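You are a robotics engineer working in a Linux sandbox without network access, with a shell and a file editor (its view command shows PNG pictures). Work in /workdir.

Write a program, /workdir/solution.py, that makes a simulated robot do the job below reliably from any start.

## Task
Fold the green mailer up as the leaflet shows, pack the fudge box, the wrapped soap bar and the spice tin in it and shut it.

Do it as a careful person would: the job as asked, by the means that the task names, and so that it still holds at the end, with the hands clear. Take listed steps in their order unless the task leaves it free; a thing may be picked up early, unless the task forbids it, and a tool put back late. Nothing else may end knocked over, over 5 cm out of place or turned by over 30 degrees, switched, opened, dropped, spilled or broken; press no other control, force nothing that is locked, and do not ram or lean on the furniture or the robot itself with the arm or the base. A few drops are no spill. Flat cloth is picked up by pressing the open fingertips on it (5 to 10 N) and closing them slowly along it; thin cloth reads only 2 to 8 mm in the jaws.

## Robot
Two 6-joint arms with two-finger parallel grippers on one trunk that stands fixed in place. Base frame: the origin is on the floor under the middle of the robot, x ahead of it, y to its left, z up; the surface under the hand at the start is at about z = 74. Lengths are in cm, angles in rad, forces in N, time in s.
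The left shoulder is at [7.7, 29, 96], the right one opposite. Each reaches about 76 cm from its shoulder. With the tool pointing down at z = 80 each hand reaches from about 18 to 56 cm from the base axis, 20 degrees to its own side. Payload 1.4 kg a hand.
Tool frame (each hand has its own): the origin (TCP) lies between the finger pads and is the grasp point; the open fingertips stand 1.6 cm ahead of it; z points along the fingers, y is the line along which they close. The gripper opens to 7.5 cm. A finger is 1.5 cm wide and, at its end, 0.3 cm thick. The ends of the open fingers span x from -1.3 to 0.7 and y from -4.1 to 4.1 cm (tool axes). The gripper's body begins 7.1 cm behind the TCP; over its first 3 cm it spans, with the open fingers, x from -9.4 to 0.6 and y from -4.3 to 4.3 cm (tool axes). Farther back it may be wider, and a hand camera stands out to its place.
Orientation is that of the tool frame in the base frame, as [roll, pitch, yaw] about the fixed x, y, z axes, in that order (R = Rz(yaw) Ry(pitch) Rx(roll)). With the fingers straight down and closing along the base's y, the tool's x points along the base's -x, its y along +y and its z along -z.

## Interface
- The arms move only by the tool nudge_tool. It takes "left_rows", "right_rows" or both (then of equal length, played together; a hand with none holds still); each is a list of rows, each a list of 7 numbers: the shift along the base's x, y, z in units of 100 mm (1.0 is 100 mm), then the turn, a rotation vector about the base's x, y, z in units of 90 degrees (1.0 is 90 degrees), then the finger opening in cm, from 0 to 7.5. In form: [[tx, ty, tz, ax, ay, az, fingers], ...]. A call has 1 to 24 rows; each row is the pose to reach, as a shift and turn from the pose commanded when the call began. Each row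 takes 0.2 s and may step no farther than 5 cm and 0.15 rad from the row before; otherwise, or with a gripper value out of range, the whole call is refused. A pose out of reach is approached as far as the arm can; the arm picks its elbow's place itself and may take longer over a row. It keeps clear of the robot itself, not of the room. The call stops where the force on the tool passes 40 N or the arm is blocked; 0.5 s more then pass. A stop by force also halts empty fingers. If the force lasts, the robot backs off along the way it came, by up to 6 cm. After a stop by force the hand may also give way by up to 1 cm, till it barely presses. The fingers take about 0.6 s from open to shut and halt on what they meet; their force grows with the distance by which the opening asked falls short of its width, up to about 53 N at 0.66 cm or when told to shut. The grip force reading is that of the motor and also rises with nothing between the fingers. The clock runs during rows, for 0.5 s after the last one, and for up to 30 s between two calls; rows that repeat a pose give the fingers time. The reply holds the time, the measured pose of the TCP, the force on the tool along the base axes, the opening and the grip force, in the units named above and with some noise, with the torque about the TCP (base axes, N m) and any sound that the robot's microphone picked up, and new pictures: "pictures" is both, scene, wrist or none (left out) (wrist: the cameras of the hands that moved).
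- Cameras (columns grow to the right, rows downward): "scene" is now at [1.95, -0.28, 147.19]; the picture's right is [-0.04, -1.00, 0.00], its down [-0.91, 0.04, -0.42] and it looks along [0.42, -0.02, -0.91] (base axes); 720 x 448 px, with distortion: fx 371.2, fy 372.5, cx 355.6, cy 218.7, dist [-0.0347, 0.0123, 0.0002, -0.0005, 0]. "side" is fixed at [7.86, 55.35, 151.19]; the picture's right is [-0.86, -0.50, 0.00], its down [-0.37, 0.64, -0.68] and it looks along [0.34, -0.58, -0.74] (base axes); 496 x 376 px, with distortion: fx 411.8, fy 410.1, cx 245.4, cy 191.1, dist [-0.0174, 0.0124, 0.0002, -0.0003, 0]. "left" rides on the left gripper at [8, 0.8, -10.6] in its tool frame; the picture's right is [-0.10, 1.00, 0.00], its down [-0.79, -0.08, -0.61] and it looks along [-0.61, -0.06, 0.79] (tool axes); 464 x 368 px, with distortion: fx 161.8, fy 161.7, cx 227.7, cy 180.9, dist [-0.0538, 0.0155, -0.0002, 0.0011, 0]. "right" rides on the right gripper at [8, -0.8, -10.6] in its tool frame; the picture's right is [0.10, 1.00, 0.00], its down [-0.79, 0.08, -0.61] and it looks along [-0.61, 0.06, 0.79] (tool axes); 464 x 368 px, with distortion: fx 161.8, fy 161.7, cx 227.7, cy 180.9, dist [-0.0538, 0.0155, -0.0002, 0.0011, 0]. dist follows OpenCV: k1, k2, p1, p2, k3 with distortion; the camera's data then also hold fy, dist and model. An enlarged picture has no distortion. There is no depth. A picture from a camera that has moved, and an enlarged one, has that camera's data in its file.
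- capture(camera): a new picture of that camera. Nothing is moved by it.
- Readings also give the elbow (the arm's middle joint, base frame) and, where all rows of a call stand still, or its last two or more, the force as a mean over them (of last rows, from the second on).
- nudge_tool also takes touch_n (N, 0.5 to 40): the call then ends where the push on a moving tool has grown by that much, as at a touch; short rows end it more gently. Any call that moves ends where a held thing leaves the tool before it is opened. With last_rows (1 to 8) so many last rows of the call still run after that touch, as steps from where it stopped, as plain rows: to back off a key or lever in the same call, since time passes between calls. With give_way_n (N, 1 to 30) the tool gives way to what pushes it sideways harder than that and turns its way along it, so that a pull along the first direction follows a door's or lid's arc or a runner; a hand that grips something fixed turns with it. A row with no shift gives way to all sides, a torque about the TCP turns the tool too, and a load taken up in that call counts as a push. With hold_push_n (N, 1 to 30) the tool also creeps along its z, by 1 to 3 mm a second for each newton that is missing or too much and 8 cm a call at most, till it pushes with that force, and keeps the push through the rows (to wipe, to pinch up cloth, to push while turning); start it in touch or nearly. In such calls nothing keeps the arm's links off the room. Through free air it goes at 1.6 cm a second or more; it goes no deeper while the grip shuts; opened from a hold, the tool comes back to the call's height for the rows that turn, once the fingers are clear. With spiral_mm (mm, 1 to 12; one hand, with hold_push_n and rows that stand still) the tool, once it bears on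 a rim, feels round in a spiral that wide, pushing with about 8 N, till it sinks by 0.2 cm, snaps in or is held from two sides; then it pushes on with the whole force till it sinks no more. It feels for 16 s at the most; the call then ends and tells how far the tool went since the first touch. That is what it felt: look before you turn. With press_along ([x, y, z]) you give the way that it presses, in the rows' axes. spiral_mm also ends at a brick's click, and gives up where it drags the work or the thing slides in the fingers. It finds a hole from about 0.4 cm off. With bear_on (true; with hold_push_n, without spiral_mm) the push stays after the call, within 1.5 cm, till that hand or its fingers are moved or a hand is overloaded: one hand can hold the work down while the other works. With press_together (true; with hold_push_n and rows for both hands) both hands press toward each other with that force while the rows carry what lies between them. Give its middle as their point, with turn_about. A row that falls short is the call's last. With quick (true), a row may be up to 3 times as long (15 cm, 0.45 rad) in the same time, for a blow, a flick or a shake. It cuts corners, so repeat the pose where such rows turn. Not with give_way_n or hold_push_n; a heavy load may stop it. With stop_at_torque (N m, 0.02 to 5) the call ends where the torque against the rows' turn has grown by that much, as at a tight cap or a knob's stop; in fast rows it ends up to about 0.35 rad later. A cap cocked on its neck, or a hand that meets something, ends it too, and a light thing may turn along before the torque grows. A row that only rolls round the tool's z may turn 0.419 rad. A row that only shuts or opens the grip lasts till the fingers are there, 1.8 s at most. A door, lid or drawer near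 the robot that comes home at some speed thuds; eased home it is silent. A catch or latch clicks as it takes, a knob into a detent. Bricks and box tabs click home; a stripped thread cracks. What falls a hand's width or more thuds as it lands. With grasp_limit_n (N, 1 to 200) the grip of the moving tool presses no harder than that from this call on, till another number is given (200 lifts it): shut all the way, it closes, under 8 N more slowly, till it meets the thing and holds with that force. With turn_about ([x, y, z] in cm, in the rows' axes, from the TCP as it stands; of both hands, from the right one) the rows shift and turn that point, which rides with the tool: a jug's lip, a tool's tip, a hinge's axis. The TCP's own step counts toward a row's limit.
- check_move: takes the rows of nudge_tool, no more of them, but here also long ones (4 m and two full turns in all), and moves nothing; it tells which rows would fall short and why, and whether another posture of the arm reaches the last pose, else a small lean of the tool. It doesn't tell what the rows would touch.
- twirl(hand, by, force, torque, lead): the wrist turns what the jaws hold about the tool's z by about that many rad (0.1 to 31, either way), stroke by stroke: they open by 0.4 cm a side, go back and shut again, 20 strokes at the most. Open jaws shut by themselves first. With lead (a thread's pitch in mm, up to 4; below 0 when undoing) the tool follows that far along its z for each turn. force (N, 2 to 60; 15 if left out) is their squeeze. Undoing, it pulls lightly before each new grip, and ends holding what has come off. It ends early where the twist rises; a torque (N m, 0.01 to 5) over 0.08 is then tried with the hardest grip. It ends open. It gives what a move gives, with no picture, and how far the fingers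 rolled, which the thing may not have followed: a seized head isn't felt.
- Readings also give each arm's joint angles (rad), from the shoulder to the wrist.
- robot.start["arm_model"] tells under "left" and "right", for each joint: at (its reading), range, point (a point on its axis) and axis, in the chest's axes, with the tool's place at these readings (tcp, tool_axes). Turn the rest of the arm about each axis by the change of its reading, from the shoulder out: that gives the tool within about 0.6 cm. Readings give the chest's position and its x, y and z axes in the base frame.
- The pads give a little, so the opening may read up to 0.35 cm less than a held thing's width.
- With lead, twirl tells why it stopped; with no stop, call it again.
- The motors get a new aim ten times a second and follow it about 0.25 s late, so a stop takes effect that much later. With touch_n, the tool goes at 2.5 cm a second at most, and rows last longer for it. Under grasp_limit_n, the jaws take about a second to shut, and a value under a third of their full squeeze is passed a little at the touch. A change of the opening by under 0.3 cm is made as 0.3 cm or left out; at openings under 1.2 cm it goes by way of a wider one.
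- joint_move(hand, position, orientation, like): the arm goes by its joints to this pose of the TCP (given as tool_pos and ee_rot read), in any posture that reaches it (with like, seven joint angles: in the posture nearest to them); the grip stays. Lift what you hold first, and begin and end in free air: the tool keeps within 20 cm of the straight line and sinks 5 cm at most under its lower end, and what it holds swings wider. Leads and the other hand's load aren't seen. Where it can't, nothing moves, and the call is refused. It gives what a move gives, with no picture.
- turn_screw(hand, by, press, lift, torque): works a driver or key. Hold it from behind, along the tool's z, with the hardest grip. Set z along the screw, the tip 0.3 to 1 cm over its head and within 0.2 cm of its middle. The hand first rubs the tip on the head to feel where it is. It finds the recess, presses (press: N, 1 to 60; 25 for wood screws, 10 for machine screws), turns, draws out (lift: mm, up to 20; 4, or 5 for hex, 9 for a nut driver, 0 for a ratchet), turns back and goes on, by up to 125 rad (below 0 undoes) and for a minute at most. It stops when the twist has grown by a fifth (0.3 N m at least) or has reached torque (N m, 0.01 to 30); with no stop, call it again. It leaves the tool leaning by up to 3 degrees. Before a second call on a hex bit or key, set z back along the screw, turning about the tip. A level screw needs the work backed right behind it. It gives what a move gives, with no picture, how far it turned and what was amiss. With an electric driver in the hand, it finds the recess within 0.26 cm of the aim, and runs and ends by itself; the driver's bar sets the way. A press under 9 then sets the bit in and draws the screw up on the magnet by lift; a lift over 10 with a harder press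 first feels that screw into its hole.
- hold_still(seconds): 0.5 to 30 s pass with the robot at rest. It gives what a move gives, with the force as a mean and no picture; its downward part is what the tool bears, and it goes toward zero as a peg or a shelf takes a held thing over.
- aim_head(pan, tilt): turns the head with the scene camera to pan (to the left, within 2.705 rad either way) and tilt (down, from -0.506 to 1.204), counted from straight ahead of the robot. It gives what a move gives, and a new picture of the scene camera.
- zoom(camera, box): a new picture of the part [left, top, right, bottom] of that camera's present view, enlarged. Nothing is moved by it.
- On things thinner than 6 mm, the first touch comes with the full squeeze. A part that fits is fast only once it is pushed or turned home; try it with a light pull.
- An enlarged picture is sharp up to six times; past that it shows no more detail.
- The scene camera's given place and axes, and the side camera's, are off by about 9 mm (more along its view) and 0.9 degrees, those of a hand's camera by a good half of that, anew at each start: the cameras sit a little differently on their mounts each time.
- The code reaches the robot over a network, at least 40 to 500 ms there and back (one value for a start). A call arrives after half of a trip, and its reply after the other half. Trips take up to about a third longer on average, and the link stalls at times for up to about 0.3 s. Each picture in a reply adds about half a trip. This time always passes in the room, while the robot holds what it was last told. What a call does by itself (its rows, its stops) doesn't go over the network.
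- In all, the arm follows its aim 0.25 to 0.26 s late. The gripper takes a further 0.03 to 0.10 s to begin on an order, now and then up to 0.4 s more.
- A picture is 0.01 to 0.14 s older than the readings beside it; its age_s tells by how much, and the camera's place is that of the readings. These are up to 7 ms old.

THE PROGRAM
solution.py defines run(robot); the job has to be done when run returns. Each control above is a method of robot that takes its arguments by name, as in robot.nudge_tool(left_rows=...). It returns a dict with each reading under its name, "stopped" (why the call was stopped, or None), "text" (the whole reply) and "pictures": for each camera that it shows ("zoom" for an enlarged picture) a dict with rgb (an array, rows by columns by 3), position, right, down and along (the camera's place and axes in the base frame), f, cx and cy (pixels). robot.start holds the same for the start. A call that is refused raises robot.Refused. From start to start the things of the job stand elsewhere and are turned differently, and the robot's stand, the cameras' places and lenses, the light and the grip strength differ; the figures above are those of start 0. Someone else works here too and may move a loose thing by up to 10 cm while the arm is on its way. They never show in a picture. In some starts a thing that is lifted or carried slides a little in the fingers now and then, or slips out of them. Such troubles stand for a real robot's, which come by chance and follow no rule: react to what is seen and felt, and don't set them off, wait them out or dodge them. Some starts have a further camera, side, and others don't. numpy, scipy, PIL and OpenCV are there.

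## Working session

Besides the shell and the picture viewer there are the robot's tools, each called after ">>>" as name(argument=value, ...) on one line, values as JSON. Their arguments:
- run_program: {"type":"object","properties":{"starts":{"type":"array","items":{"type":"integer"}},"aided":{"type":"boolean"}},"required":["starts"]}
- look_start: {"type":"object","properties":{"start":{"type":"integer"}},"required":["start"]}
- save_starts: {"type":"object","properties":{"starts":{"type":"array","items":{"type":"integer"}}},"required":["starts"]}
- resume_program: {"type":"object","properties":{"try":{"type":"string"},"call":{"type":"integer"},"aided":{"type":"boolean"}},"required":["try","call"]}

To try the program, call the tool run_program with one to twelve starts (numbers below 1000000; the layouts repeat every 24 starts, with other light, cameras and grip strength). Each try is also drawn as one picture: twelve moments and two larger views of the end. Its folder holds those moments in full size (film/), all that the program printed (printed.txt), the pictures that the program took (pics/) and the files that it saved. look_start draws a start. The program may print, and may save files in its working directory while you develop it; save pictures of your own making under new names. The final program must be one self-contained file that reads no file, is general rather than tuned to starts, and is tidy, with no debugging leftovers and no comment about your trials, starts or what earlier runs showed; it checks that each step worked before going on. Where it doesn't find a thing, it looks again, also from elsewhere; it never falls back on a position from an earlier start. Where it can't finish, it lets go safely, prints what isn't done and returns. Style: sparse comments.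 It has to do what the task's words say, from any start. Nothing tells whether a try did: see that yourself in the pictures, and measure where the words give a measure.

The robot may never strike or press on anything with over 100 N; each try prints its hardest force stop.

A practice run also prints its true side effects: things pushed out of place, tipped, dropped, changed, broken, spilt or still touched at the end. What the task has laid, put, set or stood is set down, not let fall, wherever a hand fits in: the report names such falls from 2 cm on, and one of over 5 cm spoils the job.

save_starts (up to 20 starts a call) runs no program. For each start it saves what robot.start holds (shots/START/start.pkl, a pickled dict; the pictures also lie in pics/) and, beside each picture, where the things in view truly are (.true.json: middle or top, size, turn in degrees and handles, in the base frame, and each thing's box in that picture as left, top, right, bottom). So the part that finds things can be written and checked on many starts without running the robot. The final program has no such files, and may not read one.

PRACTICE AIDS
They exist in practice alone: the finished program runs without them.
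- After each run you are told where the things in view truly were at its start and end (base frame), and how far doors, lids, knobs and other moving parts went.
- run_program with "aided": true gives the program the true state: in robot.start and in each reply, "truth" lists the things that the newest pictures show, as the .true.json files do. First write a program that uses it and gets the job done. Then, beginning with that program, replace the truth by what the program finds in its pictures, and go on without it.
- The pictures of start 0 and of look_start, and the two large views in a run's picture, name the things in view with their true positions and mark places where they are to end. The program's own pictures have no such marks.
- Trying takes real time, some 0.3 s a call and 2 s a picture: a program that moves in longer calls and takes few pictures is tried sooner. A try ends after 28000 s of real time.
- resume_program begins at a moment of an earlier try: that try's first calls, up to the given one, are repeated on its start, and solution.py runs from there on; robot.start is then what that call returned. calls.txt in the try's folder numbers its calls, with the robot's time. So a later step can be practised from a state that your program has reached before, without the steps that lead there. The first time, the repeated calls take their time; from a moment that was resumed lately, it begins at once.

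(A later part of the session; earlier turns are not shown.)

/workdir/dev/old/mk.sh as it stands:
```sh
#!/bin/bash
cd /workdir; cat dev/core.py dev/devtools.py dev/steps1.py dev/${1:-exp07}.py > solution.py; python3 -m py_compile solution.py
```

```bash
cd /workdir; cat src/e_poses.py; cat dev/mk.sh; cat dev/harness.py
```

```text
# ---------------------------------------------------------------- where the fingers go
# Each is a goal for hand h at mailer m, written for the right hand in the mailer's axes.

FRONT, OUTWARD = -Y, X
LID_HINGE, LID_LENGTH = vec(0, 5.65, 6.25), 11.05


def lean(tilt, bearing=0):
    """The fingers' way for a hand that leans by tilt: at bearing 0 outward, at 90 toward the robot."""
    (c, s), (out, front) = cos_sin(tilt), cos_sin(bearing)
    return -vec(s * out, -s * front, c)


def slant(out, front):
    return -vec(np.tan(rad(out)), -np.tan(rad(front)), 1)


def tilted(out, front):
    R = rot(Y, out) @ rot(X, front)
    return -R[:, 2], -R[:, 1]


def finger(grip, which):
    return vec(0, which * grip / 2, 1.6)


def panel_axes(flat, inner, fold):
    """The way along a panel and its inner normal, once it is folded from these."""
    c, s = cos_sin(fold)
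    return flat * c + inner * s, inner * c - flat * s


def at_side_edge(m, h, fold, u, z, push, lift):
    along, normal = panel_axes(OUTWARD, Z, fold)
    aslant = rot(Z, 9)
    return m.goal(h, vec(u - 6.4, 0, z) + 6.4 * along, aslant @ slant(min(15, 85 - fold), -9), aslant @ FRONT, 7.5,
                  normal * lift - along * push, finger(7.5, -1))


def round_inner_wall(m, h, depth, grip, slope, front):
    along = panel_axes(OUTWARD, Z, slope)[0]
    return m.goal(h, vec(16.5, 0, CARD) + along * (6 - depth), panel_axes(-along, Y, front)[0], FRONT, grip)


def at_front_wall(m, h, fold, gain, gap=0):
    """The front finger's pad lifts the wall by its edge, and later its tip pushes on the face."""
    along, normal = panel_axes(FRONT, Z, fold)
    front, grip = ramp(fold, [60, 150], [18, 8]), ramp(fold, [50, 100], [7.5, 4])
    below = np.clip(6.3 * np.sin(rad(m["front"])) - 0.15, 0.3, 1.6)
    tip = along * 6.3 + below * slant(0, front) if fold < 72 else along * 4.65 - normal * 0.2
    force = normal * gain * ramp(fold - m["front"], [0, 15, 60, 80], [0, 4.2, 4.5, 5.5]) - along * ramp(fold, [30, 60], [6, 0])
    return m.goal(h, vec(5, -5.65 - gap, 0.15) + tip, slant(ramp(fold, [20, 110], [14, 27]), front), OUTWARD, grip,
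                  force, finger(grip, 1))


def under_lid(m, h, fold, gain, r, u, gap=0):
    along, normal = panel_axes(Y, Z, fold)
    tip = vec(u, 5.65, 0.15) + along * r - normal * (ramp(fold, [20, 70, 110], [2.6, 1.2, 0.6]) + gap)
    way = lean(ramp(fold, [20, 70, 120, 160], [58, 55, 40, 25]), ramp(fold, [20, 60, 110, 150], [5, -10, -10, 0]))
    return m.goal(h, np.maximum(tip, (-99, -99, 1.5)), way, FRONT, 0, normal * gain * 27 / r)


def on_back_wall(m, h, fold, r, press):
    return m.goal(h, vec(3, 5.65, 0.5) + panel_axes(Y, Z, fold)[0] * r, slant(15, -3), FRONT, 0, -press * Z)


def at_ear(m, h, wall, fold, gain, gap=0):
    back = wall == "back"
    give = ramp(fold, [0, 20, 60, 100, 140, 175], [0, 3, 3, 0, -6, -14]) * (gain > 0)
    up, inner = panel_axes(Y if back else FRONT, Z, m[wall] + give)
    along, normal = panel_axes(OUTWARD, inner, fold)
    tip = (vec(9.5, 5.65 if back else -5.65, 0.15) + up * (ramp(fold, [90, 150], [2.2, 1.5]) + 0.4 * back)
           + along * ramp(fold, [0, 40, 100, 150], [3.4, 2.8, 2.8, 3.5]) - normal * (0.6 + gap))
    if back:
        tilt, bearing, roll = (ramp(fold, [20, 45, 60, 80, 100, 140, 160], row) for row in (
            [55, 50, 45, 45, 45, 45, 45], [-6, 25, 48, 65, 72, 76, 76], [8, 10, 5, 15, 35, 52, 55]))
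        z = lean(tilt, bearing)
        x = rot(-z, roll) @ frame(z, rot(Z, -bearing) @ FRONT)[:, 0]
    else:
        z = slant(ramp(fold, [-30, 0, 90], [5, 10, 25]), ramp(fold, [0, 90, 170], [10, 12, 5]))
        x = rot(Z, np.clip(fold, 30, 90)) @ -OUTWARD
    return m.goal(h, tip, z, x, 0, normal * gain * ramp(fold, [60, 130, 175], [1.3, 2, 3]))


def round_ear(m, h, wall, fold, grip, press=0, u=9.7):
    back = wall == "back"
    up, inner = panel_axes(Y if back else FRONT, Z, fold)
    tilt = 40 - 0.7 * (92 - fold) if back else 18 + 0.7 * (92 - fold)
    return m.goal(h, vec(u, 5.65 if back else -5.65, 0.15) + up * 2.6 + inner * 3.7, *tilted(0, tilt), grip, -press * Z, TCP)


def lifting_side(m, h, fold, slope, r, grip, lift=0):
    along, normal = panel_axes(OUTWARD, Z, fold)
    tip = vec(9.8, 0, 0.15) + along * 6.77 + panel_axes(OUTWARD, Z, slope)[0] * r
    return m.goal(h, tip, *tilted(90 - slope, 25), grip, normal * lift)


def rolling_side(m, h, u, z, out, grip, push=0, press=0):
    """The outer finger stands the outer wall up while the inner one rolls the inner wall over."""
    return m.goal(h, vec(u, ramp(out, [28, 55], [3.1, 1.5]), z), *tilted(out, ramp(out, [0, 28, 55], [49, 42, 30])), grip,
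                  vec(-push, 0, -press), finger(grip, -1))


def astride_side(m, h, back, grip, press=0):
    return m.goal(h, vec(9.55, 3.1, 2), *tilted(0, 49), grip).backed(back).pushing(-press * Z)


def astride_front(m, h, grip):
    return m.goal(h, vec(3.2, -5.65, 3.8), slant(18, 4), OUTWARD, grip)


def on_ridge(m, h, z, press, inward=0):
    return m.goal(h, vec(9.4 - inward / 20, -4.1, z), *tilted(-inward, 56), 1.5, -press * Z, PALM)


def round_lid(m, h, fold, u, ahead, grip, r=6.8, pull=0):
    """From the side, with the front fingertip that far ahead of the lid."""
    up, inner = panel_axes(Z, FRONT, fold)
    return m.goal(h, LID_HINGE + OUTWARD * u + up * r + inner * ahead, panel_axes(-up, -OUTWARD, 58)[0], up, grip,
                  (inner - up) * pull, finger(grip, -1))


def round_wing(m, h, fold, tilt, grip, r=4):
    up, inner = panel_axes(Z, FRONT, lid_tilt(m))
    along = panel_axes(OUTWARD, inner, fold)[0]
    return m.goal(h, LID_HINGE + OUTWARD * 8.73 + up * 7.2 + along * r, panel_axes(-up, -along, tilt)[0], along, grip, at=TCP)


def lid_tilt(m):
    return m["back"] + m["lid"] - 90


def on_outside(lid, r, flap=0, s=0):
    """A point on the outside of the lid, or of its flap."""
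    along, inner = panel_axes(Z, FRONT, lid + flap)
    return LID_HINGE + OUTWARD * 1.5 + panel_axes(Z, FRONT, lid)[0] * r + along * s - inner * 0.15


def from_top(tilt, out):
    return panel_axes(-panel_axes(Z, FRONT, tilt)[0], -OUTWARD, out)[0], OUTWARD


def at_flap(m, h, lid, fold, tilt, grip, s, force, at):
    return m.goal(h, on_outside(lid, LID_LENGTH, fold - lid, s), *from_top(tilt, 10), grip, force, at)


def over_corner(m, h, lid, flap, s, r, gap, press=0, push=0, least_tilt=0):
    """The front finger on the flap and the rear one on the lid."""
    front, inner = on_outside(lid, LID_LENGTH, flap, s), panel_axes(Z, FRONT, lid)[1]
    span = on_outside(lid, r) - front
    tilt = max(least_tilt, np.degrees(np.arctan2(span[2], span[1])))
    grip = min(7.5, span @ inner / (panel_axes(Y, Z, tilt)[0] @ inner) + gap)
    return m.goal(h, front, *from_top(tilt, 16), grip, vec(0, push, -press), finger(grip, 1))


def on_lid(m, h, lid, r, press=0, tilt=0, grip=7.5):
    return m.goal(h, on_outside(lid, r), *from_top(tilt, 10), grip, -press * Z, finger(grip, -1))


def beside_box(m, h):
    return m.goal(h, (16, 0, 19), lean(55), OUTWARD, 0)


def parked(h):
    return Goal(vec(27, -40 * SIDE[h], 98), frame(-Z, -X), 0)


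def round_good(kind, centre, axes, grip):
    """The hand leans along the first of the good's axes and closes along the second."""
    return Goal(centre + axes @ vec(0.5 if kind == "tin" else 1.3, 0, 1.1), axes @ frame(panel_axes(-Z, -X, 24)[0], X), grip)


SIGHTS = [((12, 0, 10), lean(0), FRONT), ((22, 0, 7), lean(15), FRONT), ((14, -4, 12), tilted(45, 25)[0], FRONT),
          ((11, 3, 7), tilted(0, 49)[0], FRONT), ((12, -8, 14), slant(10, -10), FRONT), ((20, -8, 16), lean(10), FRONT - X),
          ((11, 6, 10), lean(55, -10), FRONT), ((10, 3, 13), lean(58), Z), ((13, 2, 13), lean(55), OUTWARD),
          ((13, -3, 15), slant(16, 20), OUTWARD), ((15, -2, 9), tilted(0, 20)[0], OUTWARD), ((15, -4, 7), slant(18, 4), OUTWARD)]


#!/bin/bash
# mk.sh "python settings": builds the dev solution.py;  mk.sh final: builds the clean one
cd /workdir
if [ "$1" = final ]; then cat src/*.py > solution.py; else
( cat src/*.py; echo "MOCK, USE_TRUTH, GOODS_TRUTH, SPY_ZOOMS, RESUME, LAST = False, False, False, True, None, 99"; echo "$1"; cat dev/harness.py $2 ) > solution.py; fi
python3 -m py_compile solution.py

# ================================================================ DEV HARNESS
import pickle, builtins, time, traceback, os
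np.set_printoptions(precision=1, suppress=True, linewidth=200)
def log(*a):
    with open("log.txt", "a") as f: builtins.print(*a, file=f)
def print(*a): log("PRINT", *a); builtins.print(*[str(x)[:160] for x in a])
TRUE = {"front wall": "front", "back wall": "back", "lid": "lid"}
for _h in HANDS:
    TRUE.update({f"{_h} outer wall": f"{_h} outer", f"{_h} wall top": f"{_h} top", f"{_h} inner wall": f"{_h} inner",
                 f"{_h} front ear": f"{_h} front ear", f"{_h} back ear": f"{_h} back ear", f"{_h} lid wing": f"{_h} wing"})
GOODS = {"fudge box": "block", "wrapped soap bar": "block", "spice tin": "tin"}
def short(n): return "".join(w[0] for w in n.split()).upper() if " " in n else n
class Spy:
    def __init__(s, robot):
        s.robot = robot; s.start = robot.start; s.Refused = robot.Refused; s.things = {}; s.n = 0; s.t = 0; s.fresh = set(); s.shown = {}; s.job = None; s.G = None; s.pic = None
        s.note(robot.start, "start")
    def note(s, r, name):
        s.t = r.get("t", s.t)
        for p in (r.get("pictures") or {}).values(): s.pic = p
        for l in r["text"].split("\n"):
            if not re.match(r"(t:|stops so far|left_|right_|chest|head pan|(left|right) joints allow|[0-9.]+ times|taken|$)", l): log(f"  >>[{s.n}]", l[:230])
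        s.fresh = set()
        for t in r.get("truth") or []:
            n = t["name"].replace("green mailer ", ""); n = TRUE.get(n, "flap" if "flap" in n else n)
            s.things[n] = t; s.fresh.add(n)
    def derive(s):
        T, F = s.things, s.fresh
        if "green mailer" not in F: return
        c = vec(*T["green mailer"]["centre"]); a = rad(T["green mailer"]["yaw"]); u0 = vec(np.cos(a), np.sin(a), 0)
        vs = [vec(*T[f"{h} {n}"]["axis"]) * -SIDE[h] for h in HANDS for n in ("outer", "top", "inner") if f"{h} {n}" in F]
        us = [(vec(*T[f"{h} outer"]["pivot"]) - c) * SIDE[h] for h in HANDS if f"{h} outer" in F]
        u = unit(sum(us)) if us else u0
        if u0 @ u < 0: u0 = -u0
        if len(us) < 2: u = u0
        u = unit(u + u0)
        tilt = T["green mailer"]["tilt"]
        v = unit(sum(vs)) if vs else np.cross(Z, u) * np.cos(rad(tilt)) - Z * np.sin(rad(tilt)); v = unit(v - u * (u @ v)); w = np.cross(u, v)
        rock = -np.degrees(np.arcsin(v[2])); o = c + v * 5.65 - np.cross(Z, u) * 5.65
        s.pose = vec(o[0], o[1], (np.degrees(np.arctan2(u[1], u[0])) + 180) % 180 - 90)
        def ang(part, sign):
            d = [vec(*T[f"{h} {part}"]["axis"]) * -SIDE[h] for h in HANDS if f"{h} {part}" in F]
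            return np.degrees(np.arctan2(sign * sum(d) @ w, sum(d) @ v)) if d else None
        def put(n, val):
            if n not in F and val is not None: T[n] = dict(now=(val + 60) % 360 - 60); F.add(n)
        put("base", rock if abs(rock) > 1.5 else 0); put("front", ang("front ear", -1)); put("back", ang("back ear", 1))
        l = ang("wing", 1)
        if l is not None and "back" in T: put("lid", l - T["back"]["now"])
    def mapped(s, p, turn=0):
        if s.G is None: return vec(*p), turn
        a, b = s.G; q = b.point(a.local(vec(*p))); return q, turn + b.turn - a.turn
    def truth(s, m):
        s.derive()
        if not hasattr(s, "pose"): return m
        p, turn = s.mapped((*s.pose[:2], TABLE), s.pose[2])
        return m.folded({n: s.things[n]["now"] for n in NAMES if n in s.fresh}).at(p[0], p[1], turn)
    def changes(s):
        s.derive(); out = []
        if "green mailer" in s.fresh:
            p, turn = s.mapped((*s.pose[:2], TABLE), s.pose[2]); p = vec(p[0], p[1], turn / 4)
            if norm(p - s.shown.get("box", 0)) > 0.35: s.shown["box"] = p; out.append(f"box({p[0]:.1f},{p[1]:.1f},{turn:.0f})")
        for n in NAMES:
            if n in s.fresh and abs(s.things[n]["now"] - s.shown.get(n, 0)) > 2.5: s.shown[n] = s.things[n]["now"]; out.append(f"{short(n)}={s.shown[n]:.0f}")
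        if s.step in ("bend_flap", "close_lid") and "flap" in s.fresh and s.job.m:
            hinge = s.mapped(s.things["flap"]["pivot"])[0]; a = s.job.body.arm["right"]; m = s.job.m
            out.append(f"hinge{m.local(hinge)[1:]} rear{m.local(a.point(finger(a.width, -1)))[1:]} front{m.local(a.point(finger(a.width, 1)))[1:]}")
        for n in GOODS:
            if n in s.fresh and norm(vec(*s.things[n]["centre"]) - s.shown.get(n, 0)) > 0.6:
                s.shown[n] = vec(*s.things[n]["centre"]); out.append(f"{n.split()[-2]}{s.job.m.local(s.mapped(s.shown[n])[0]) if s.job and s.job.m else s.shown[n]}t{s.things[n]['tilt']}")
        return " ".join(out)
    def __getattr__(s, name):
        f = getattr(s.robot, name)
        def call(*a, **k):
            r = f(*a, **k); s.n += 1; s.note(r, name); return r
        return call

_play = Body.play
def logged_play(b, rows, **k):
    try: _play(b, rows, **k)
    finally:
        s = b.robot; m = s.job.m
        if rows and m:
            out = []
            for h in rows:
                a = b.arm[h]
                if norm(a.here.p - parked(h).p) > 4: out.append(f"{h[0]}{m.local(a.point(), h)} d{(m.local(m.origin + a.shortfall, h))} g{a.width:.1f}")
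            ch = s.changes()
            if out or ch: log(f" [{s.n}]", *out, "|", ch)
Body.play = logged_play

_mailer, _goods, _gauge, _wrist = Eyes.mailer, Eyes.goods, Eyes.gauge_arms, Eyes.wrist
STORE = []
def store(kind, view, pic, **k):
    if MOCK: return
    ok, png = cv2.imencode(".png", pic["rgb"])
    with open("views.pkl", "ab") as f: pickle.dump(dict(kind=kind, pic={**pic, "rgb": png}, pose=view.pose, **k), f)
_follow, _close_up = follow, Eyes.close_up
def follow(view, guesses, changed):
    s = SPY[0]
    if MOCK: return guesses[0], 1
    expected = guesses[0]; true = s.truth(expected) if s.things else None; fresh = [n for n in NAMES if n in s.fresh]
    store("mailer", view, s.pic, balls=s.job.eyes.balls(), n=s.n, expected=expected.state, guesses=[g.state for g in guesses], changed=list(changed), true=true and true.state, fresh=fresh, step=s.step, goods={n: (s.mapped(s.things[n]["centre"], s.things[n]["yaw"])) for n in GOODS if n in s.things})
    m, sup = (true, 1) if USE_TRUTH else _follow(view, guesses, changed); err = []
    if true:
        e = m.state - true.state
        if norm(e[:2]) > 0.3 or abs(e[2]) > 1.2: err.append(f"pose{e[:3]}")
        err += [f"{short(n)}:{m[n]:.0f}/{true[n]:.0f}" for n in fresh if abs(m[n] - true[n]) > (3 if n in ("front", "back") else 7) and n[-3:] not in ("top", "ner")]
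        err += [f"{h[0]}roll:{m.roll(h):.0f}/{true.roll(h):.0f}" for h in HANDS if abs(m.roll(h) - true.roll(h)) > 8 and h + " inner" in fresh]
    hide = [f"{h} {p}" for h in m.latched for p in SIDE_PARTS]
    log(f"LOOK[{s.n}] ({m.x:.1f},{m.y:.1f},{m.turn:.0f}) s{sup:.2f}", *m.latched, *[f"{short(n)}={m[n]:.0f}" for n in NAMES if abs(m[n]) > 4 and n not in hide], *(["ERR"] + err if err else [])); s.changes()
    return m, sup
SPY = [None]
def dev_mailer(e, guesses, changed):
    return guesses[0] if MOCK else _mailer(e, guesses, changed)
if MOCK: Eyes.close_up = lambda *a: None; Eyes.near = None
Eyes.mailer = dev_mailer
def true_goods(s, kind):
    return [Good(kind, HALF_SIZES[kind][-("soap" in n)], p, rot(Z, t)) for n, k in GOODS.items() if k == kind and n in s.things for p, t in [s.mapped(s.things[n]["centre"], s.things[n]["yaw"])]]
def dev_goods(e, kinds, places):
    s = e.robot
    found = [] if MOCK else _goods(e, kinds, places); out = []
    for g in found:
        true = true_goods(s, g.kind); t = min(true, key=lambda t: norm(t.centre - g.centre)) if true else g
        out.append(f"{g.kind}{g.centre[:2]} s{g.support:.2f} e{norm(g.centre - t.centre):.1f},{(np.degrees(rotvec(g.axes @ t.axes.T)[2]) + 90) % 180 - 90 if g.kind != 'tin' else 0:.0f}")
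    log("GOODS", len(kinds), *out)
    if MOCK: return [g for k in sorted(set(kinds)) for g in true_goods(s, k)[::-1][:kinds.count(k)]]
    return found
Eyes.goods = dev_goods
_slide, _filling = slide_in_hand, filling
def slide_in_hand(view, good):
    v = 0 if MOCK else _slide(view, good); log(f"   slide {v:.1f}"); return v
def filling(view, m):
    v = 30 * SPY[0].tried.count("14") + 30 * SPY[0].tried.count("15") + 30 * SPY[0].tried.count("16") if MOCK else _filling(view, m); log(f"   filling {v:.0f}"); return v
_side = lid_from_side
def lid_from_side(view, m):
    if MOCK: return m
    s = SPY[0]; new = _side(view, m); t = s.truth(m); log(f"SIDE lid {new['lid']:.0f}/{t['lid']:.0f} flap {new['flap']:.0f}/{t['flap']:.0f}")
    store("side", view, s.pic, balls=s.job.eyes.balls(), n=s.n, expected=m.state, true=t.state, changed=["lid", "flap"]); return new
def dev_gauge(e, blank, sights):
    s = e.robot
    new = blank if MOCK else _gauge(e, blank, sights)
    if s.things:
        if not MOCK: e.close_up(new.surface(), 5)
        true = s.truth(new); s.G = (true, new)
        log("gauge", {h: len(v) for h, v in sights.items()}, "frame error", new.state[:3] - true.state[:3], "head", e.fix * vec(1, 1, 1, 57, 57, 57))
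    for h, arm in e.body.arm.items():
        if not MOCK: log("  ", h, "residuals", np.round([norm(change_between(pose, nudged(arm.kin.pose(q), e.mount[h]))[:3] * 1) * 10 for q, pose, w in [(q, (p[0] + new.origin - blank.origin, p[1]), w) for q, p, w in sights[h]]], 1), "mm; offsets", np.degrees(arm.nominal.at - arm.kin.at))
    return new
Eyes.gauge_arms = dev_gauge
def dev_wrist(e, h):
    view = _wrist(e, h); s = e.robot
    if s.job.m: store("wrist", view, s.pic, balls=e.balls(), n=s.n, hand=h, step=s.step, tool=e.body.arm[h].kin.pose(e.body.arm[h].q), goods={n: (s.mapped(s.things[n]["centre"], s.things[n]["yaw"])) for n in GOODS if n in s.fresh})
    return view
Eyes.wrist = dev_wrist

class Done(Exception): pass
_achieve, _size_up = Job.achieve, Job.size_up
def save(job, k):
    s = job.body.robot; job.body.robot = job.eyes.robot = None
    if not MOCK: pickle.dump(dict(job={**vars(job), "body": {**vars(job.body), "arm": {h: {**vars(a), "kin": vars(a.kin), "nominal": vars(a.nominal)} for h, a in job.body.arm.items()}}, "eyes": {k: v for k, v in vars(job.eyes).items() if k not in ("body", "wide", "near")}, "m": job.m.state, "goods": [vars(g) for g in job.goods]}, start={k: ({c: {**p, "rgb": None} for c, p in v.items()} if k == "pictures" else v) for k, v in s.start.items()}, n=s.n, things=s.things, G=s.G and [m.state for m in s.G], wide={**vars(job.eyes.wide), "image": None, "hidden": None}), open(f"ck{k}.pkl", "wb"))
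    job.body.robot = job.eyes.robot = s
def dev_achieve(job, what, done, step, *args, **k):
    s = job.body.robot; s.k = getattr(s, "k", 0) + 1 if "k" in vars(s) else 1
    if RESUME and s.k < RESUME[1]: return
    if s.k > LAST: raise Done()
    def logged(*a):
        s.step = step.__name__; save(job, s.k) if not os.path.exists(f"ck{s.k}.pkl") else save(job, f"{s.k}_{s.n}")
        log(f"== {s.k} {step.__name__} {a} call {s.n} t {s.t:.0f}"); s.tried.append(f"{s.k}"); return step(*a)
    logged.__name__ = step.__name__
    return _achieve(job, what, done, logged, *args, **k)
Job.achieve = dev_achieve
def dev_size_up(job):
    if not RESUME:
        _size_up(job); log("edge", job.edge, "clutter", len(job.clutter))
Job.size_up = dev_size_up
def bare(cls, d):
    o = object.__new__(cls); vars(o).update(d); return o
def run(robot):
    s = SPY[0] = Spy(robot); s.step = "size_up"; s.tried = []
    if RESUME:
        ck = pickle.load(open(f"/workdir/runs/{RESUME[0]}/ck{RESUME[2] if len(RESUME) > 2 else RESUME[1]}.pkl", "rb")); s.start, s.n = ck["start"], ck["n"]; s.things = ck["things"] | s.things; s.G = ck["G"] and [Mailer(g) for g in ck["G"]]
    job = s.job = Job(s)
    if RESUME:
        d = ck["job"]; vars(job).update({k: v for k, v in d.items() if k not in ("body", "eyes")}); job.m = Mailer(d["m"]); job.goods = [bare(Good, g) for g in d["goods"] if "half" in g]; job.unpacked = ["block", "block", "tin"]
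        for h, a in d["body"]["arm"].items(): vars(job.body.arm[h]).update({"adrift": True, **a, "kin": bare(Kinematics, a["kin"]), "nominal": bare(Kinematics, a["nominal"])})
        vars(job.eyes).update({**d["eyes"], "robot": s, "wide": bare(View, ck["wide"])})
        job.eyes.near = job.eyes.close_up(job.m.surface(), 5)
        if RESUME[1] > 16: Job.pack_goods = lambda job: (setattr(s, "k", 20 if RESUME[1] > 20 else 16), job.unpacked.clear())
    try: job.run(); print("FINISHED")
    except Done: print("until here")
    except (Stuck, Stopped) as why: print("NOT FINISHED", why); job.let_go()
    except Exception: log(traceback.format_exc()); print("CRASH", traceback.format_exc()[-150:])
    print("steps", " ".join(s.tried), f"t {s.t:.0f}")
```

```bash
cd /workdir; sed -n 1,360p src/f_job.py
```

```text
# ---------------------------------------------------------------- the job

# Room that the mailer and the fingers need on the table, as half widths and spans of v.
LID_FLAT = [(14.8, -11.8, 22.5), (8.5, 20, 28.3)]
ROOM_FLAT, ROOM_CREASED = LID_FLAT + [(22.9, -5.4, 5.4), (25.3, -2, 4)], LID_FLAT + [(20, -5.4, 5.4)]
ROOM_RAISED = [(20, -5.4, 5.4), (14.8, -13, 13), (8.5, 12, 19)]
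ROOM_WALLED, ROOM_BOX = [(23, -6, 6), (15.5, -8, 10)], [(15, -12, 10)]


class Hands:
    """Moves that all steps share."""

    def __init__(self, robot):
        self.body = Body(robot)
        self.eyes = Eyes(self.body)
        self.m, self.edge, self.clutter, self.goods, self.holding = None, None, np.zeros((0, 3)), [], {}
        self.unpacked = ["block", "block", "tin"]

    def things(self):
        return np.concatenate([self.clutter] + [good.surface() for good in self.goods])

    def room(self, h):
        other = self.body.arm[OTHER[h]]
        return Room(np.r_[self.things(), self.m.surface()], other.kin.spheres(other.q, other.width))

    def awkwardness(self, h, goals):
        """For each goal, how far it is out of reach and how near it brings the arm to things."""
        kin, room, costs = self.body.arm[h].kin, self.room(h), []
        for goal in goals:
            q, miss = kin.reach(goal)
            centres, radii = kin.spheres(q, goal.grip)
            costs.append(30 * miss + (np.maximum(2.5 + radii - room.clearance(centres), 0) ** 2).sum() + abs(q[5]))
        return costs

    def go(self, goals, load=0, **options):
        ways = {h: self.room(h).route(self.body.arm[h], goal, load) for h, goal in goals.items()}
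        self.body.move(ways, 3.5, **options)

    def one(self, h, goals, speed, rest=0, **options):
        self.body.move({h: goals}, speed, rest, **options)

    def both(self, pose, ways, speed, rest=0):
        """Both hands through the poses with these arguments."""
        self.body.move({h: [pose(h, *args) for args in ways] for h in HANDS}, speed, rest)

    def approach(self, goals, distance):
        self.go({h: goal.backed(distance) for h, goal in goals.items()})
        self.body.move({h: [goal] for h, goal in goals.items()}, 2.5)

    def park(self, *hands):
        away = [h for h in hands if norm(self.body.arm[h].here.p - parked(h).p) > 4]
        if away:
            self.go({h: parked(h) for h in away})
        for h in hands:
            if self.body.arm[h].adrift:
                self.body.anchor(h)

    def hold(self, h, tip, z, x, press):
        """Holds the mailer down with shut fingers, and sees where it lies then."""
        goal = self.m.goal(h, vec(*tip, CARD), z, x, 0)
        self.approach({h: goal.backed(2)}, 8)
        self.holding[h] = goal.pushing(-press * Z)
        self.one(h, [goal, self.holding[h]], 1, 1)
        self.look({"base": 0})

    def release(self):
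        for h in list(self.holding):
            goal = self.holding.pop(h)
            self.one(h, [goal.slack(), goal.backed(10)], 2)

    def let_go(self):
        """After a stop: opens the fingers a little and draws the hands back the way they point, a holding one last."""
        order, self.holding = sorted(HANDS, key=lambda h: h in self.holding), {}
        for h in order:
            arm = self.body.arm[h]
            arm.contact = TIP
            if norm(arm.here.p - parked(h).p) > 4:
                loose = arm.here.opened(min(7.5, arm.width + 2))
                for goal in (loose, loose.backed(8), loose.raised(9), loose.shifted(6 * (Z - Y * SIDE[h]))):
                    with suppress(Stopped):
                        self.one(h, [goal], 1.5, 2, grasp_limit_n=200)
                        if goal is not loose and arm.point()[2] > TABLE + 7:
                            break

    def withdraw(self):
        for _ in range(3):
            self.let_go()
            with suppress(Stopped):
                return self.park(*HANDS)
        raise Stuck("a hand is caught")

    def look(self, expected=None, before=None):
        """Sees where the mailer lies and how it is folded: as expected, as it was before, or otherwise."""
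        m, expected = self.m, expected or {}
        self.m = self.eyes.mailer([m.folded(expected)] + ([before.at(m.x, m.y, m.turn)] if before else []), expected)
        if self.m.latched and lid_tilt(self.m) > 35 and not self.unpacked:
            self.go({"right": beside_box(self.m, "right")})
            self.m = lid_from_side(self.eyes.wrist("right"), self.m)
            self.park("right")

    def recentred(self):
        """Sees where the mailer has been dragged to while hands are on it."""
        m = self.m
        found, support = follow(self.eyes.close_up(m.surface(), 5), [m], ())
        if support > 0.55:
            self.m = m.at(found.x, found.y, found.turn)
        return self.m

    def sweep(self, h, pose, start, legs, speed=1.2):
        """Folds a panel leg by leg, pushing harder where the hand lags, while the other hand holds against it."""
        gain, hold = 1, self.holding[OTHER[h]]
        for leg in ([start], *legs):
            folds = [fold for fold in leg if fold >= start]
            if folds:
                goals = [pose(fold, gain) for fold in folds]
                self.body.move({h: goals, OTHER[h]: [hold.pushing(-0.6 * goal.force * (X + Y)) for goal in goals]}, speed)
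                push = pose(folds[-1], 1).force - pose(folds[-1], 0).force
                if norm(push) > 1:
                    gain = np.clip(self.body.arm[h].exerted @ push / (push @ push), 0.8, 1.8)
        self.one(OTHER[h], [hold], 1)

    def crowding(self, places, needs):
        """For each place, by how much other things intrude on the room that is needed there."""
        x, y, turn = places.T[..., None]
        things = np.unique(np.round(self.things()[:, :2]), axis=0)
        (c, s), dx, dy = cos_sin(turn), things[:, 0] - x, things[:, 1] - y
        u, v = np.abs(dx * s - dy * c), dx * c + dy * s
        gaps = [np.maximum(u - half, np.maximum(low - v, v - high)).min(1, initial=9) for half, low, high in needs]
        return np.maximum(1.5 - np.array(gaps), 0).sum(0)

    def best_place(self, needs, nearest, farthest, turns=(0,)):
        xs = np.arange(nearest + 0.5, farthest + 3.1, 0.5)
        places = np.stack(np.meshgrid(xs, np.arange(-5, 5.1), turns), -1).reshape(-1, 3)
        x, y, turn = places.T
        wanted = np.clip(self.m.x, nearest + 1, max(nearest + 1, farthest - 1))
        costs = 4 * self.crowding(places, needs) + np.maximum(x - farthest, 0) + 0.3 * np.abs(y) + 0.2 * np.abs(turn)
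        return self.m.at(*places[np.argmin(costs + 0.05 * np.abs(x - wanted))])

    def bring(self, needs, nearest, farthest, turns=(0,)):
        """Slides the mailer to where it lies square, between these distances and clear of other things."""
        for slack in (0, 0.5, 1, 1.5):
            m, to = self.m, self.best_place(needs, nearest, farthest, turns)
            here, there = self.crowding(np.array([m.state[:3], to.state[:3]]), needs)
            if (nearest - 0.5 - slack / 2 < m.x < max(farthest, to.x) + 1 + slack and here < there + 0.8 + slack
                    and abs(m.y) < max(abs(to.y), 2) + 2 + slack and abs(m.turn) < max(abs(to.turn) + 4, 8) + 3 * slack):
                return
            self.slide_box(to) if self.m.latched else self.slide_blank(to)
            self.m = to
            self.park(*HANDS)
            self.look()
            if needs is ROOM_FLAT:
                self.find_goods()
        if abs(self.m.turn) > 25 or not nearest - 5 < self.m.x < farthest + 7:
            raise Stuck("the mailer can't be slid within reach")

    def slide_blank(self, to):
        m = self.m
        walled = m["back"] > 30
        if walled:
            middle, across = vec(0, -2.3 if m["back"] > 62 else -0.8, CARD), 7.8 * X
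        else:
            middle = vec(0, np.clip(38 - m.x, -2, 9 if m["back"] < 5 else 1), CARD)
            across = rot(Z, -(m.turn + to.turn) / 2) @ X * 8.5
        spots = {h: middle + across * SIDE[h] for h in HANDS}

        def on(h, place, z=0, force=TCP):
            R = (place if walled else to).goal(h, TCP, slant(10, 10), FRONT).R
            return Goal(place.point(spots[h] + z * Z) - R @ TIP, R, 0, force)

        self.approach({h: on(h, m).backed(2) for h in HANDS}, 7)
        self.both(on, [(m,), (m, 0, -5 * Z)], 1.5, 1)
        change = to.state[:3] - m.state[:3]
        count = int(max(norm(change[:2]), abs(change[2]) / 5) / 2.5) + 2
        for share in [*(np.arange(count) + 1) / count, 1, 1]:
            place = m.at(*m.state[:3] + change * vec(min(1, 1.5 * share), min(1, 1.5 * share), share))
            pull = {h: np.clip(arm.exerted, -6, 6) * (X + Y) for h, arm in self.body.arm.items()}
            self.body.move({h: [on(h, place, 0, pull[h] - 5 * Z)] for h in HANDS}, 1.5)
            if share == 1 and max(norm(arm.shortfall[:2]) for arm in self.body.arm.values()) < 0.7:
                break
        ends = {h: on(h, to).shifted(-arm.shortfall) for h, arm in self.body.arm.items()}
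        self.body.move({h: [end.pushing(-5 * Z), end, end.backed(9)] for h, end in ends.items()}, 2)

    def slide_box(self, to):
        m, h = self.m, "left" if self.m.y + to.y > 0 else "right"
        self.approach({h: astride_front(m, h, 4.5)}, 7)
        self.one(h, [astride_front(m, h, grip) for grip in (2, 0)], 1, 3)
        self.one(h, [astride_front(to, h, 0)], 1, 1)
        self.body.settle(h)
        self.body.fingers({h: 3})
        self.one(h, [astride_front(to, h, 3).backed(7)], 2)

    def find_goods(self):
        view = self.eyes.survey()
        free = (GRID[..., 0] > self.edge + 1) & (GRID[..., 0] < 66) & (np.abs(GRID[..., 1]) < 56)
        free &= cv2.dilate(silhouette(view, self.m), np.ones((5, 5))) == 0
        free &= Room(self.clutter).clearance(np.dstack([GRID, np.full(free.shape, TABLE + 5)])) > 1
        self.goods = self.eyes.goods(self.unpacked, GRID[::2, ::2][free[::2, ::2]])


class Job(Hands):
    def achieve(self, what, done, step, *args, expected=None, tries=4):
        """Repeats a step, and looks after each try, till it is seen to be done."""
        for _ in range(tries):
            before = self.m
            if done(before):
                return
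            try:
                step(*args)
                self.park(*(h for h in HANDS if h not in self.holding))
                self.release()
                self.park(*HANDS)
            except Stopped as why:
                print(f"{step.__name__} was stopped: {why}")
                self.withdraw()
            self.look(expected, before)
        if not done(self.m):
            raise Stuck(what)

    def run(self):
        self.size_up()
        self.fold_tray()
        self.pack_goods()
        self.shut_lid()

    def size_up(self):
        self.body.move({h: [parked(h)] for h in HANDS}, 3.5)
        self.park(*HANDS)
        for _ in range(3):
            blank = self.m = self.gauge(self.find_blank())
            self.park(*HANDS)
            view = self.eyes.survey()
            self.look()
            if norm((self.m.state - blank.state)[:3] * (1, 1, 0.3)) < 0.8:
                break
        self.edge = min(table_edge(view, self.m), self.m.x - 13)
        self.clutter = clutter(view, self.m)
        self.find_goods()

    def find_blank(self):
        for pan, tilt in ((0, 1.12), (0, 0.95), (0.3, 1.1), (-0.3, 1.1)):
            view = self.eyes.survey(pan, tilt)
            score, blank = locate(view, Mailer([40, 0, 0]), range(-180, 180, 6))
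            if score > 0.5:
                return locate(view, blank, range(-4, 5))[1]
        raise Stuck("the mailer wasn't found")

    def gauge(self, blank):
        blank = self.eyes.gauge_head(blank)
        place, sights = blank.at(np.clip(blank.x + 3, 36.5, 41), np.clip(blank.y, -4, 4)), {h: [] for h in HANDS}
        for sight in SIGHTS:
            self.both(lambda h: place.goal(h, *sight, 0), [()], 4, 1)
            for h in HANDS:
                sights[h] += self.eyes.sight(h, blank)
        return self.eyes.gauge_arms(blank, sights)

    # ------------------------------------------------------------ the tray

    def fold_tray(self):
        self.achieve("the inner walls aren't raised", lambda m: min(m.roll(h) for h in HANDS) > 22,
                     self.raise_inner_walls, expected={f"{h} {part}": 20 for h in HANDS for part in ("top", "inner")})
        self.achieve("the long creases aren't started", lambda m: m["front"] > 5 and m["back"] > 9,
                     self.start_creases, expected={"front": 12, "back": 14, "base": 14})
        self.achieve("the back wall isn't raised", lambda m: m["back"] > 36, self.raise_back, expected={"back": 50, "base": 0})
        self.achieve("the front wall isn't up", lambda m: m["front"] > 74, self.fold_front,
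                     expected={"front": 84, **{h + " front ear": -35 for h in HANDS}})
        self.achieve("the back wall isn't up", lambda m: m["back"] > 74, self.fold_back, expected={"back": 82})
        for h in ("right", "left"):
            ears = [f"{h} {wall} ear" for wall in ("back", "front")]
            self.achieve(f"the {h} ears aren't in", lambda m: min(m[ear] for ear in ears) > 66,
                         self.fold_ears, h, expected=dict.fromkeys(ears, 82))
        for h in ("left", "right"):
            self.achieve(f"the {h} outer wall isn't up", lambda m: m[h + " outer"] > 28, self.lift_side, h, expected={h + " outer": 43})
        for h in sorted(HANDS, key=lambda h: self.m[h + " wing"] - SIDE[h]):
            parts = [f"{h} {part}" for part in SIDE_PARTS] + ["front", "back"]
            self.achieve(f"the {h} wing is in the way", lambda m: m[h + " wing"] < 6 or not self.m.latched,
                         self.push_wing_back, h, expected={h + " wing": -4})
            self.achieve(f"the {h} inner wall isn't rolled in", lambda m: h in m.latched,
                         self.roll_side, h, expected=dict.fromkeys(parts, 89))

    def raise_inner_walls(self):
        """Squeezes the blank between its ends and leads the ends upward, so that the inner walls fold."""
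        self.bring(ROOM_FLAT, max(30, self.edge + 8), 44, (-10, -5, 0, 5, 10))
        m = self.m
        start = {h: m.roll(h) if m.roll(h) > 9 else 0 for h in HANDS}
        u, z = dict.fromkeys(HANDS, 22.5), {h: -0.7 if start[h] else 0 for h in HANDS}

        def edge(h, fold, gap, push, lift):
            return at_side_edge(m, h, max(fold, start[h]), u[h] + gap, z[h], push, lift * (fold >= start[h]))

        def tips(axis):
            return {h: m.local(arm.point(finger(7.5, -SIDE[h])), h)[axis] for h, arm in self.body.arm.items() if not start[h]}

        self.go({h: edge(h, 0, 1.6, 0, 0).raised(4) for h in HANDS})
        self.both(edge, [(0, 1.6, 0, 0), (0, 1.6, 0, -6)], 1, 1)
        z.update(tips(2))
        if max(z.values()) > 1:
            raise Stopped("a finger came down on something")
        self.both(edge, [(0, 1.6, 0, -1), (0, 0, 2, -1.5), (0, 0, 6, -2), (0, 0, 11, -4)], 1)
        u.update(tips(0))
        self.both(edge, [(fold, 0, push, min(1.2, fold / 10)) for fold, push in
                         ((8, 11), (18, 11), (30, 10), (42, 9), (55, 8), (70, 7), (85, 6))] + [(85, 0, 0, 0)], 1.5)
        self.both(lambda h, tip, tilt: m.goal(h, tip, lean(tilt), FRONT, 7.5, at=finger(7.5, -1)),
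                  [((17.5, 0, 8), 5), ((23, 0, 8), 20)], 1.5)

    def start_creases(self):
        """Holds the blank by its inner walls and bends its front wall and then its back wall against the table."""
        m, edge = self.m, self.edge
        end = self.best_place(ROOM_CREASED, max(31.5, edge + 4.5), max(33.5, edge + 6.5))

        def held(h, x, pitch, lift, slope, front, grip=0, depth=4.2):
            goal = round_inner_wall(end.at(x, end.y).pitched(pitch, lift), h, depth, grip, slope, front)
            return goal.pushing(-Y * SIDE[h] * ramp(pitch, [-40, -10], [6, 0]))

        self.go({h: round_inner_wall(m, h, -2, 7.5, 50, -12) for h in HANDS})
        self.both(lambda h, *args: round_inner_wall(m, h, *args), [(4.2, 7.5, 58, -12)], 2)
        self.both(lambda h, *args: round_inner_wall(m, h, *args), [(4.2, grip, 58, -12) for grip in (7.5, 4, 0)], 0.7, 2)
        if min(arm.width for arm in self.body.arm.values()) < 0.08:
            raise Stopped("an inner wall isn't in the fingers")
        first, nose, tail = max(31, edge + 13), max(41, edge + 16), max(30, edge + 8)
        self.both(held, [(ramp(pitch, [0, 58], [first, nose]), -pitch, ramp(pitch, [0, 25, 58], [0.3, -1.3, -1]), 50, -12)
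                         for pitch in (0, 12, 25, 42, 58)] + [((nose + tail) / 2, -30, 1, 50, -12), (tail, 0, 0, 42, -12)], 1.5)
        self.body.fingers(dict.fromkeys(HANDS, 3), 2)
        front = ramp(tail, [31, 37], [12, 24])
        self.both(held, [(tail, 0, 0, 42, front, 3)], 1.5)
        self.body.fingers(dict.fromkeys(HANDS, 0), 2)
        self.both(held, [(tail - pitch / 25, pitch, ramp(pitch, [0, 25], [0, -0.8]), 65, front) for pitch in (0, 15, 33, 52)]
                  + [(tail, 25, 1, 60, front), (end.x + 0.8, 0, 0.3, 42, front)], 1.5)
        self.m = end
        self.body.fingers(dict.fromkeys(HANDS, 2.5), 2)
        self.both(held, [(end.x, 0, 0, 42, front, 3.5, 2), (end.x, 0, 0, 45, front, 4, -4)], 2)

    def fold_front(self):
        self.bring(ROOM_RAISED, max(36.5, self.edge + 15), max(39, self.edge + 17.5))
        self.hold("left", (4, 1.7), slant(18, 0), FRONT, 26)
        m, h = self.m, "right"

        def pressing(fold, force):
            return at_front_wall(m, h, fold, 0).pushing(m.R @ vec(0, 0.3, -1) * force)

        near = at_front_wall(m, h, m["front"], 0, 1.8).slack()
        self.go({h: near.raised(7)})
        self.one(h, [near.raised(1.5)], 2.5, 1)
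        self.one(h, [near], 0.6)
        self.sweep(h, lambda *args: at_front_wall(m, h, *args), m["front"], ((27, 38), (50, 62), (72, 85), (100, 115), (130, 142)), 1)
        self.one(h, [pressing(142, 10), pressing(148, 19), pressing(154, 25)], 1, 5)
        clear = at_front_wall(m, h, 80, 0, 1.5)
        self.one(h, [pressing(145, 8)] + [at_front_wall(m, h, fold, 0) for fold in (120, 100, 80)] + [clear, clear.raised(8)], 2)
        self.m = m.folded({"front": 82})

    def freer_hand(self):
        return min(HANDS, key=lambda h: self.awkwardness(h, [under_lid(self.m, h, 20, 0, 13, 16.5)])[0] + SIDE[h])

    def raise_back(self):
        self.bring(ROOM_CREASED, max(31.5, self.edge + 4.5), max(33.5, self.edge + 6.5))
        h = self.freer_hand()
        self.hold(OTHER[h], (5.5, -2.5), slant(5, 3), OUTWARD, 22)
        m, start = self.m, self.m["back"]

        def under(fold, gain=0):
            return under_lid(m, h, fold, gain, 13, ramp(fold, [20, 60], [9, 6.5]))
```

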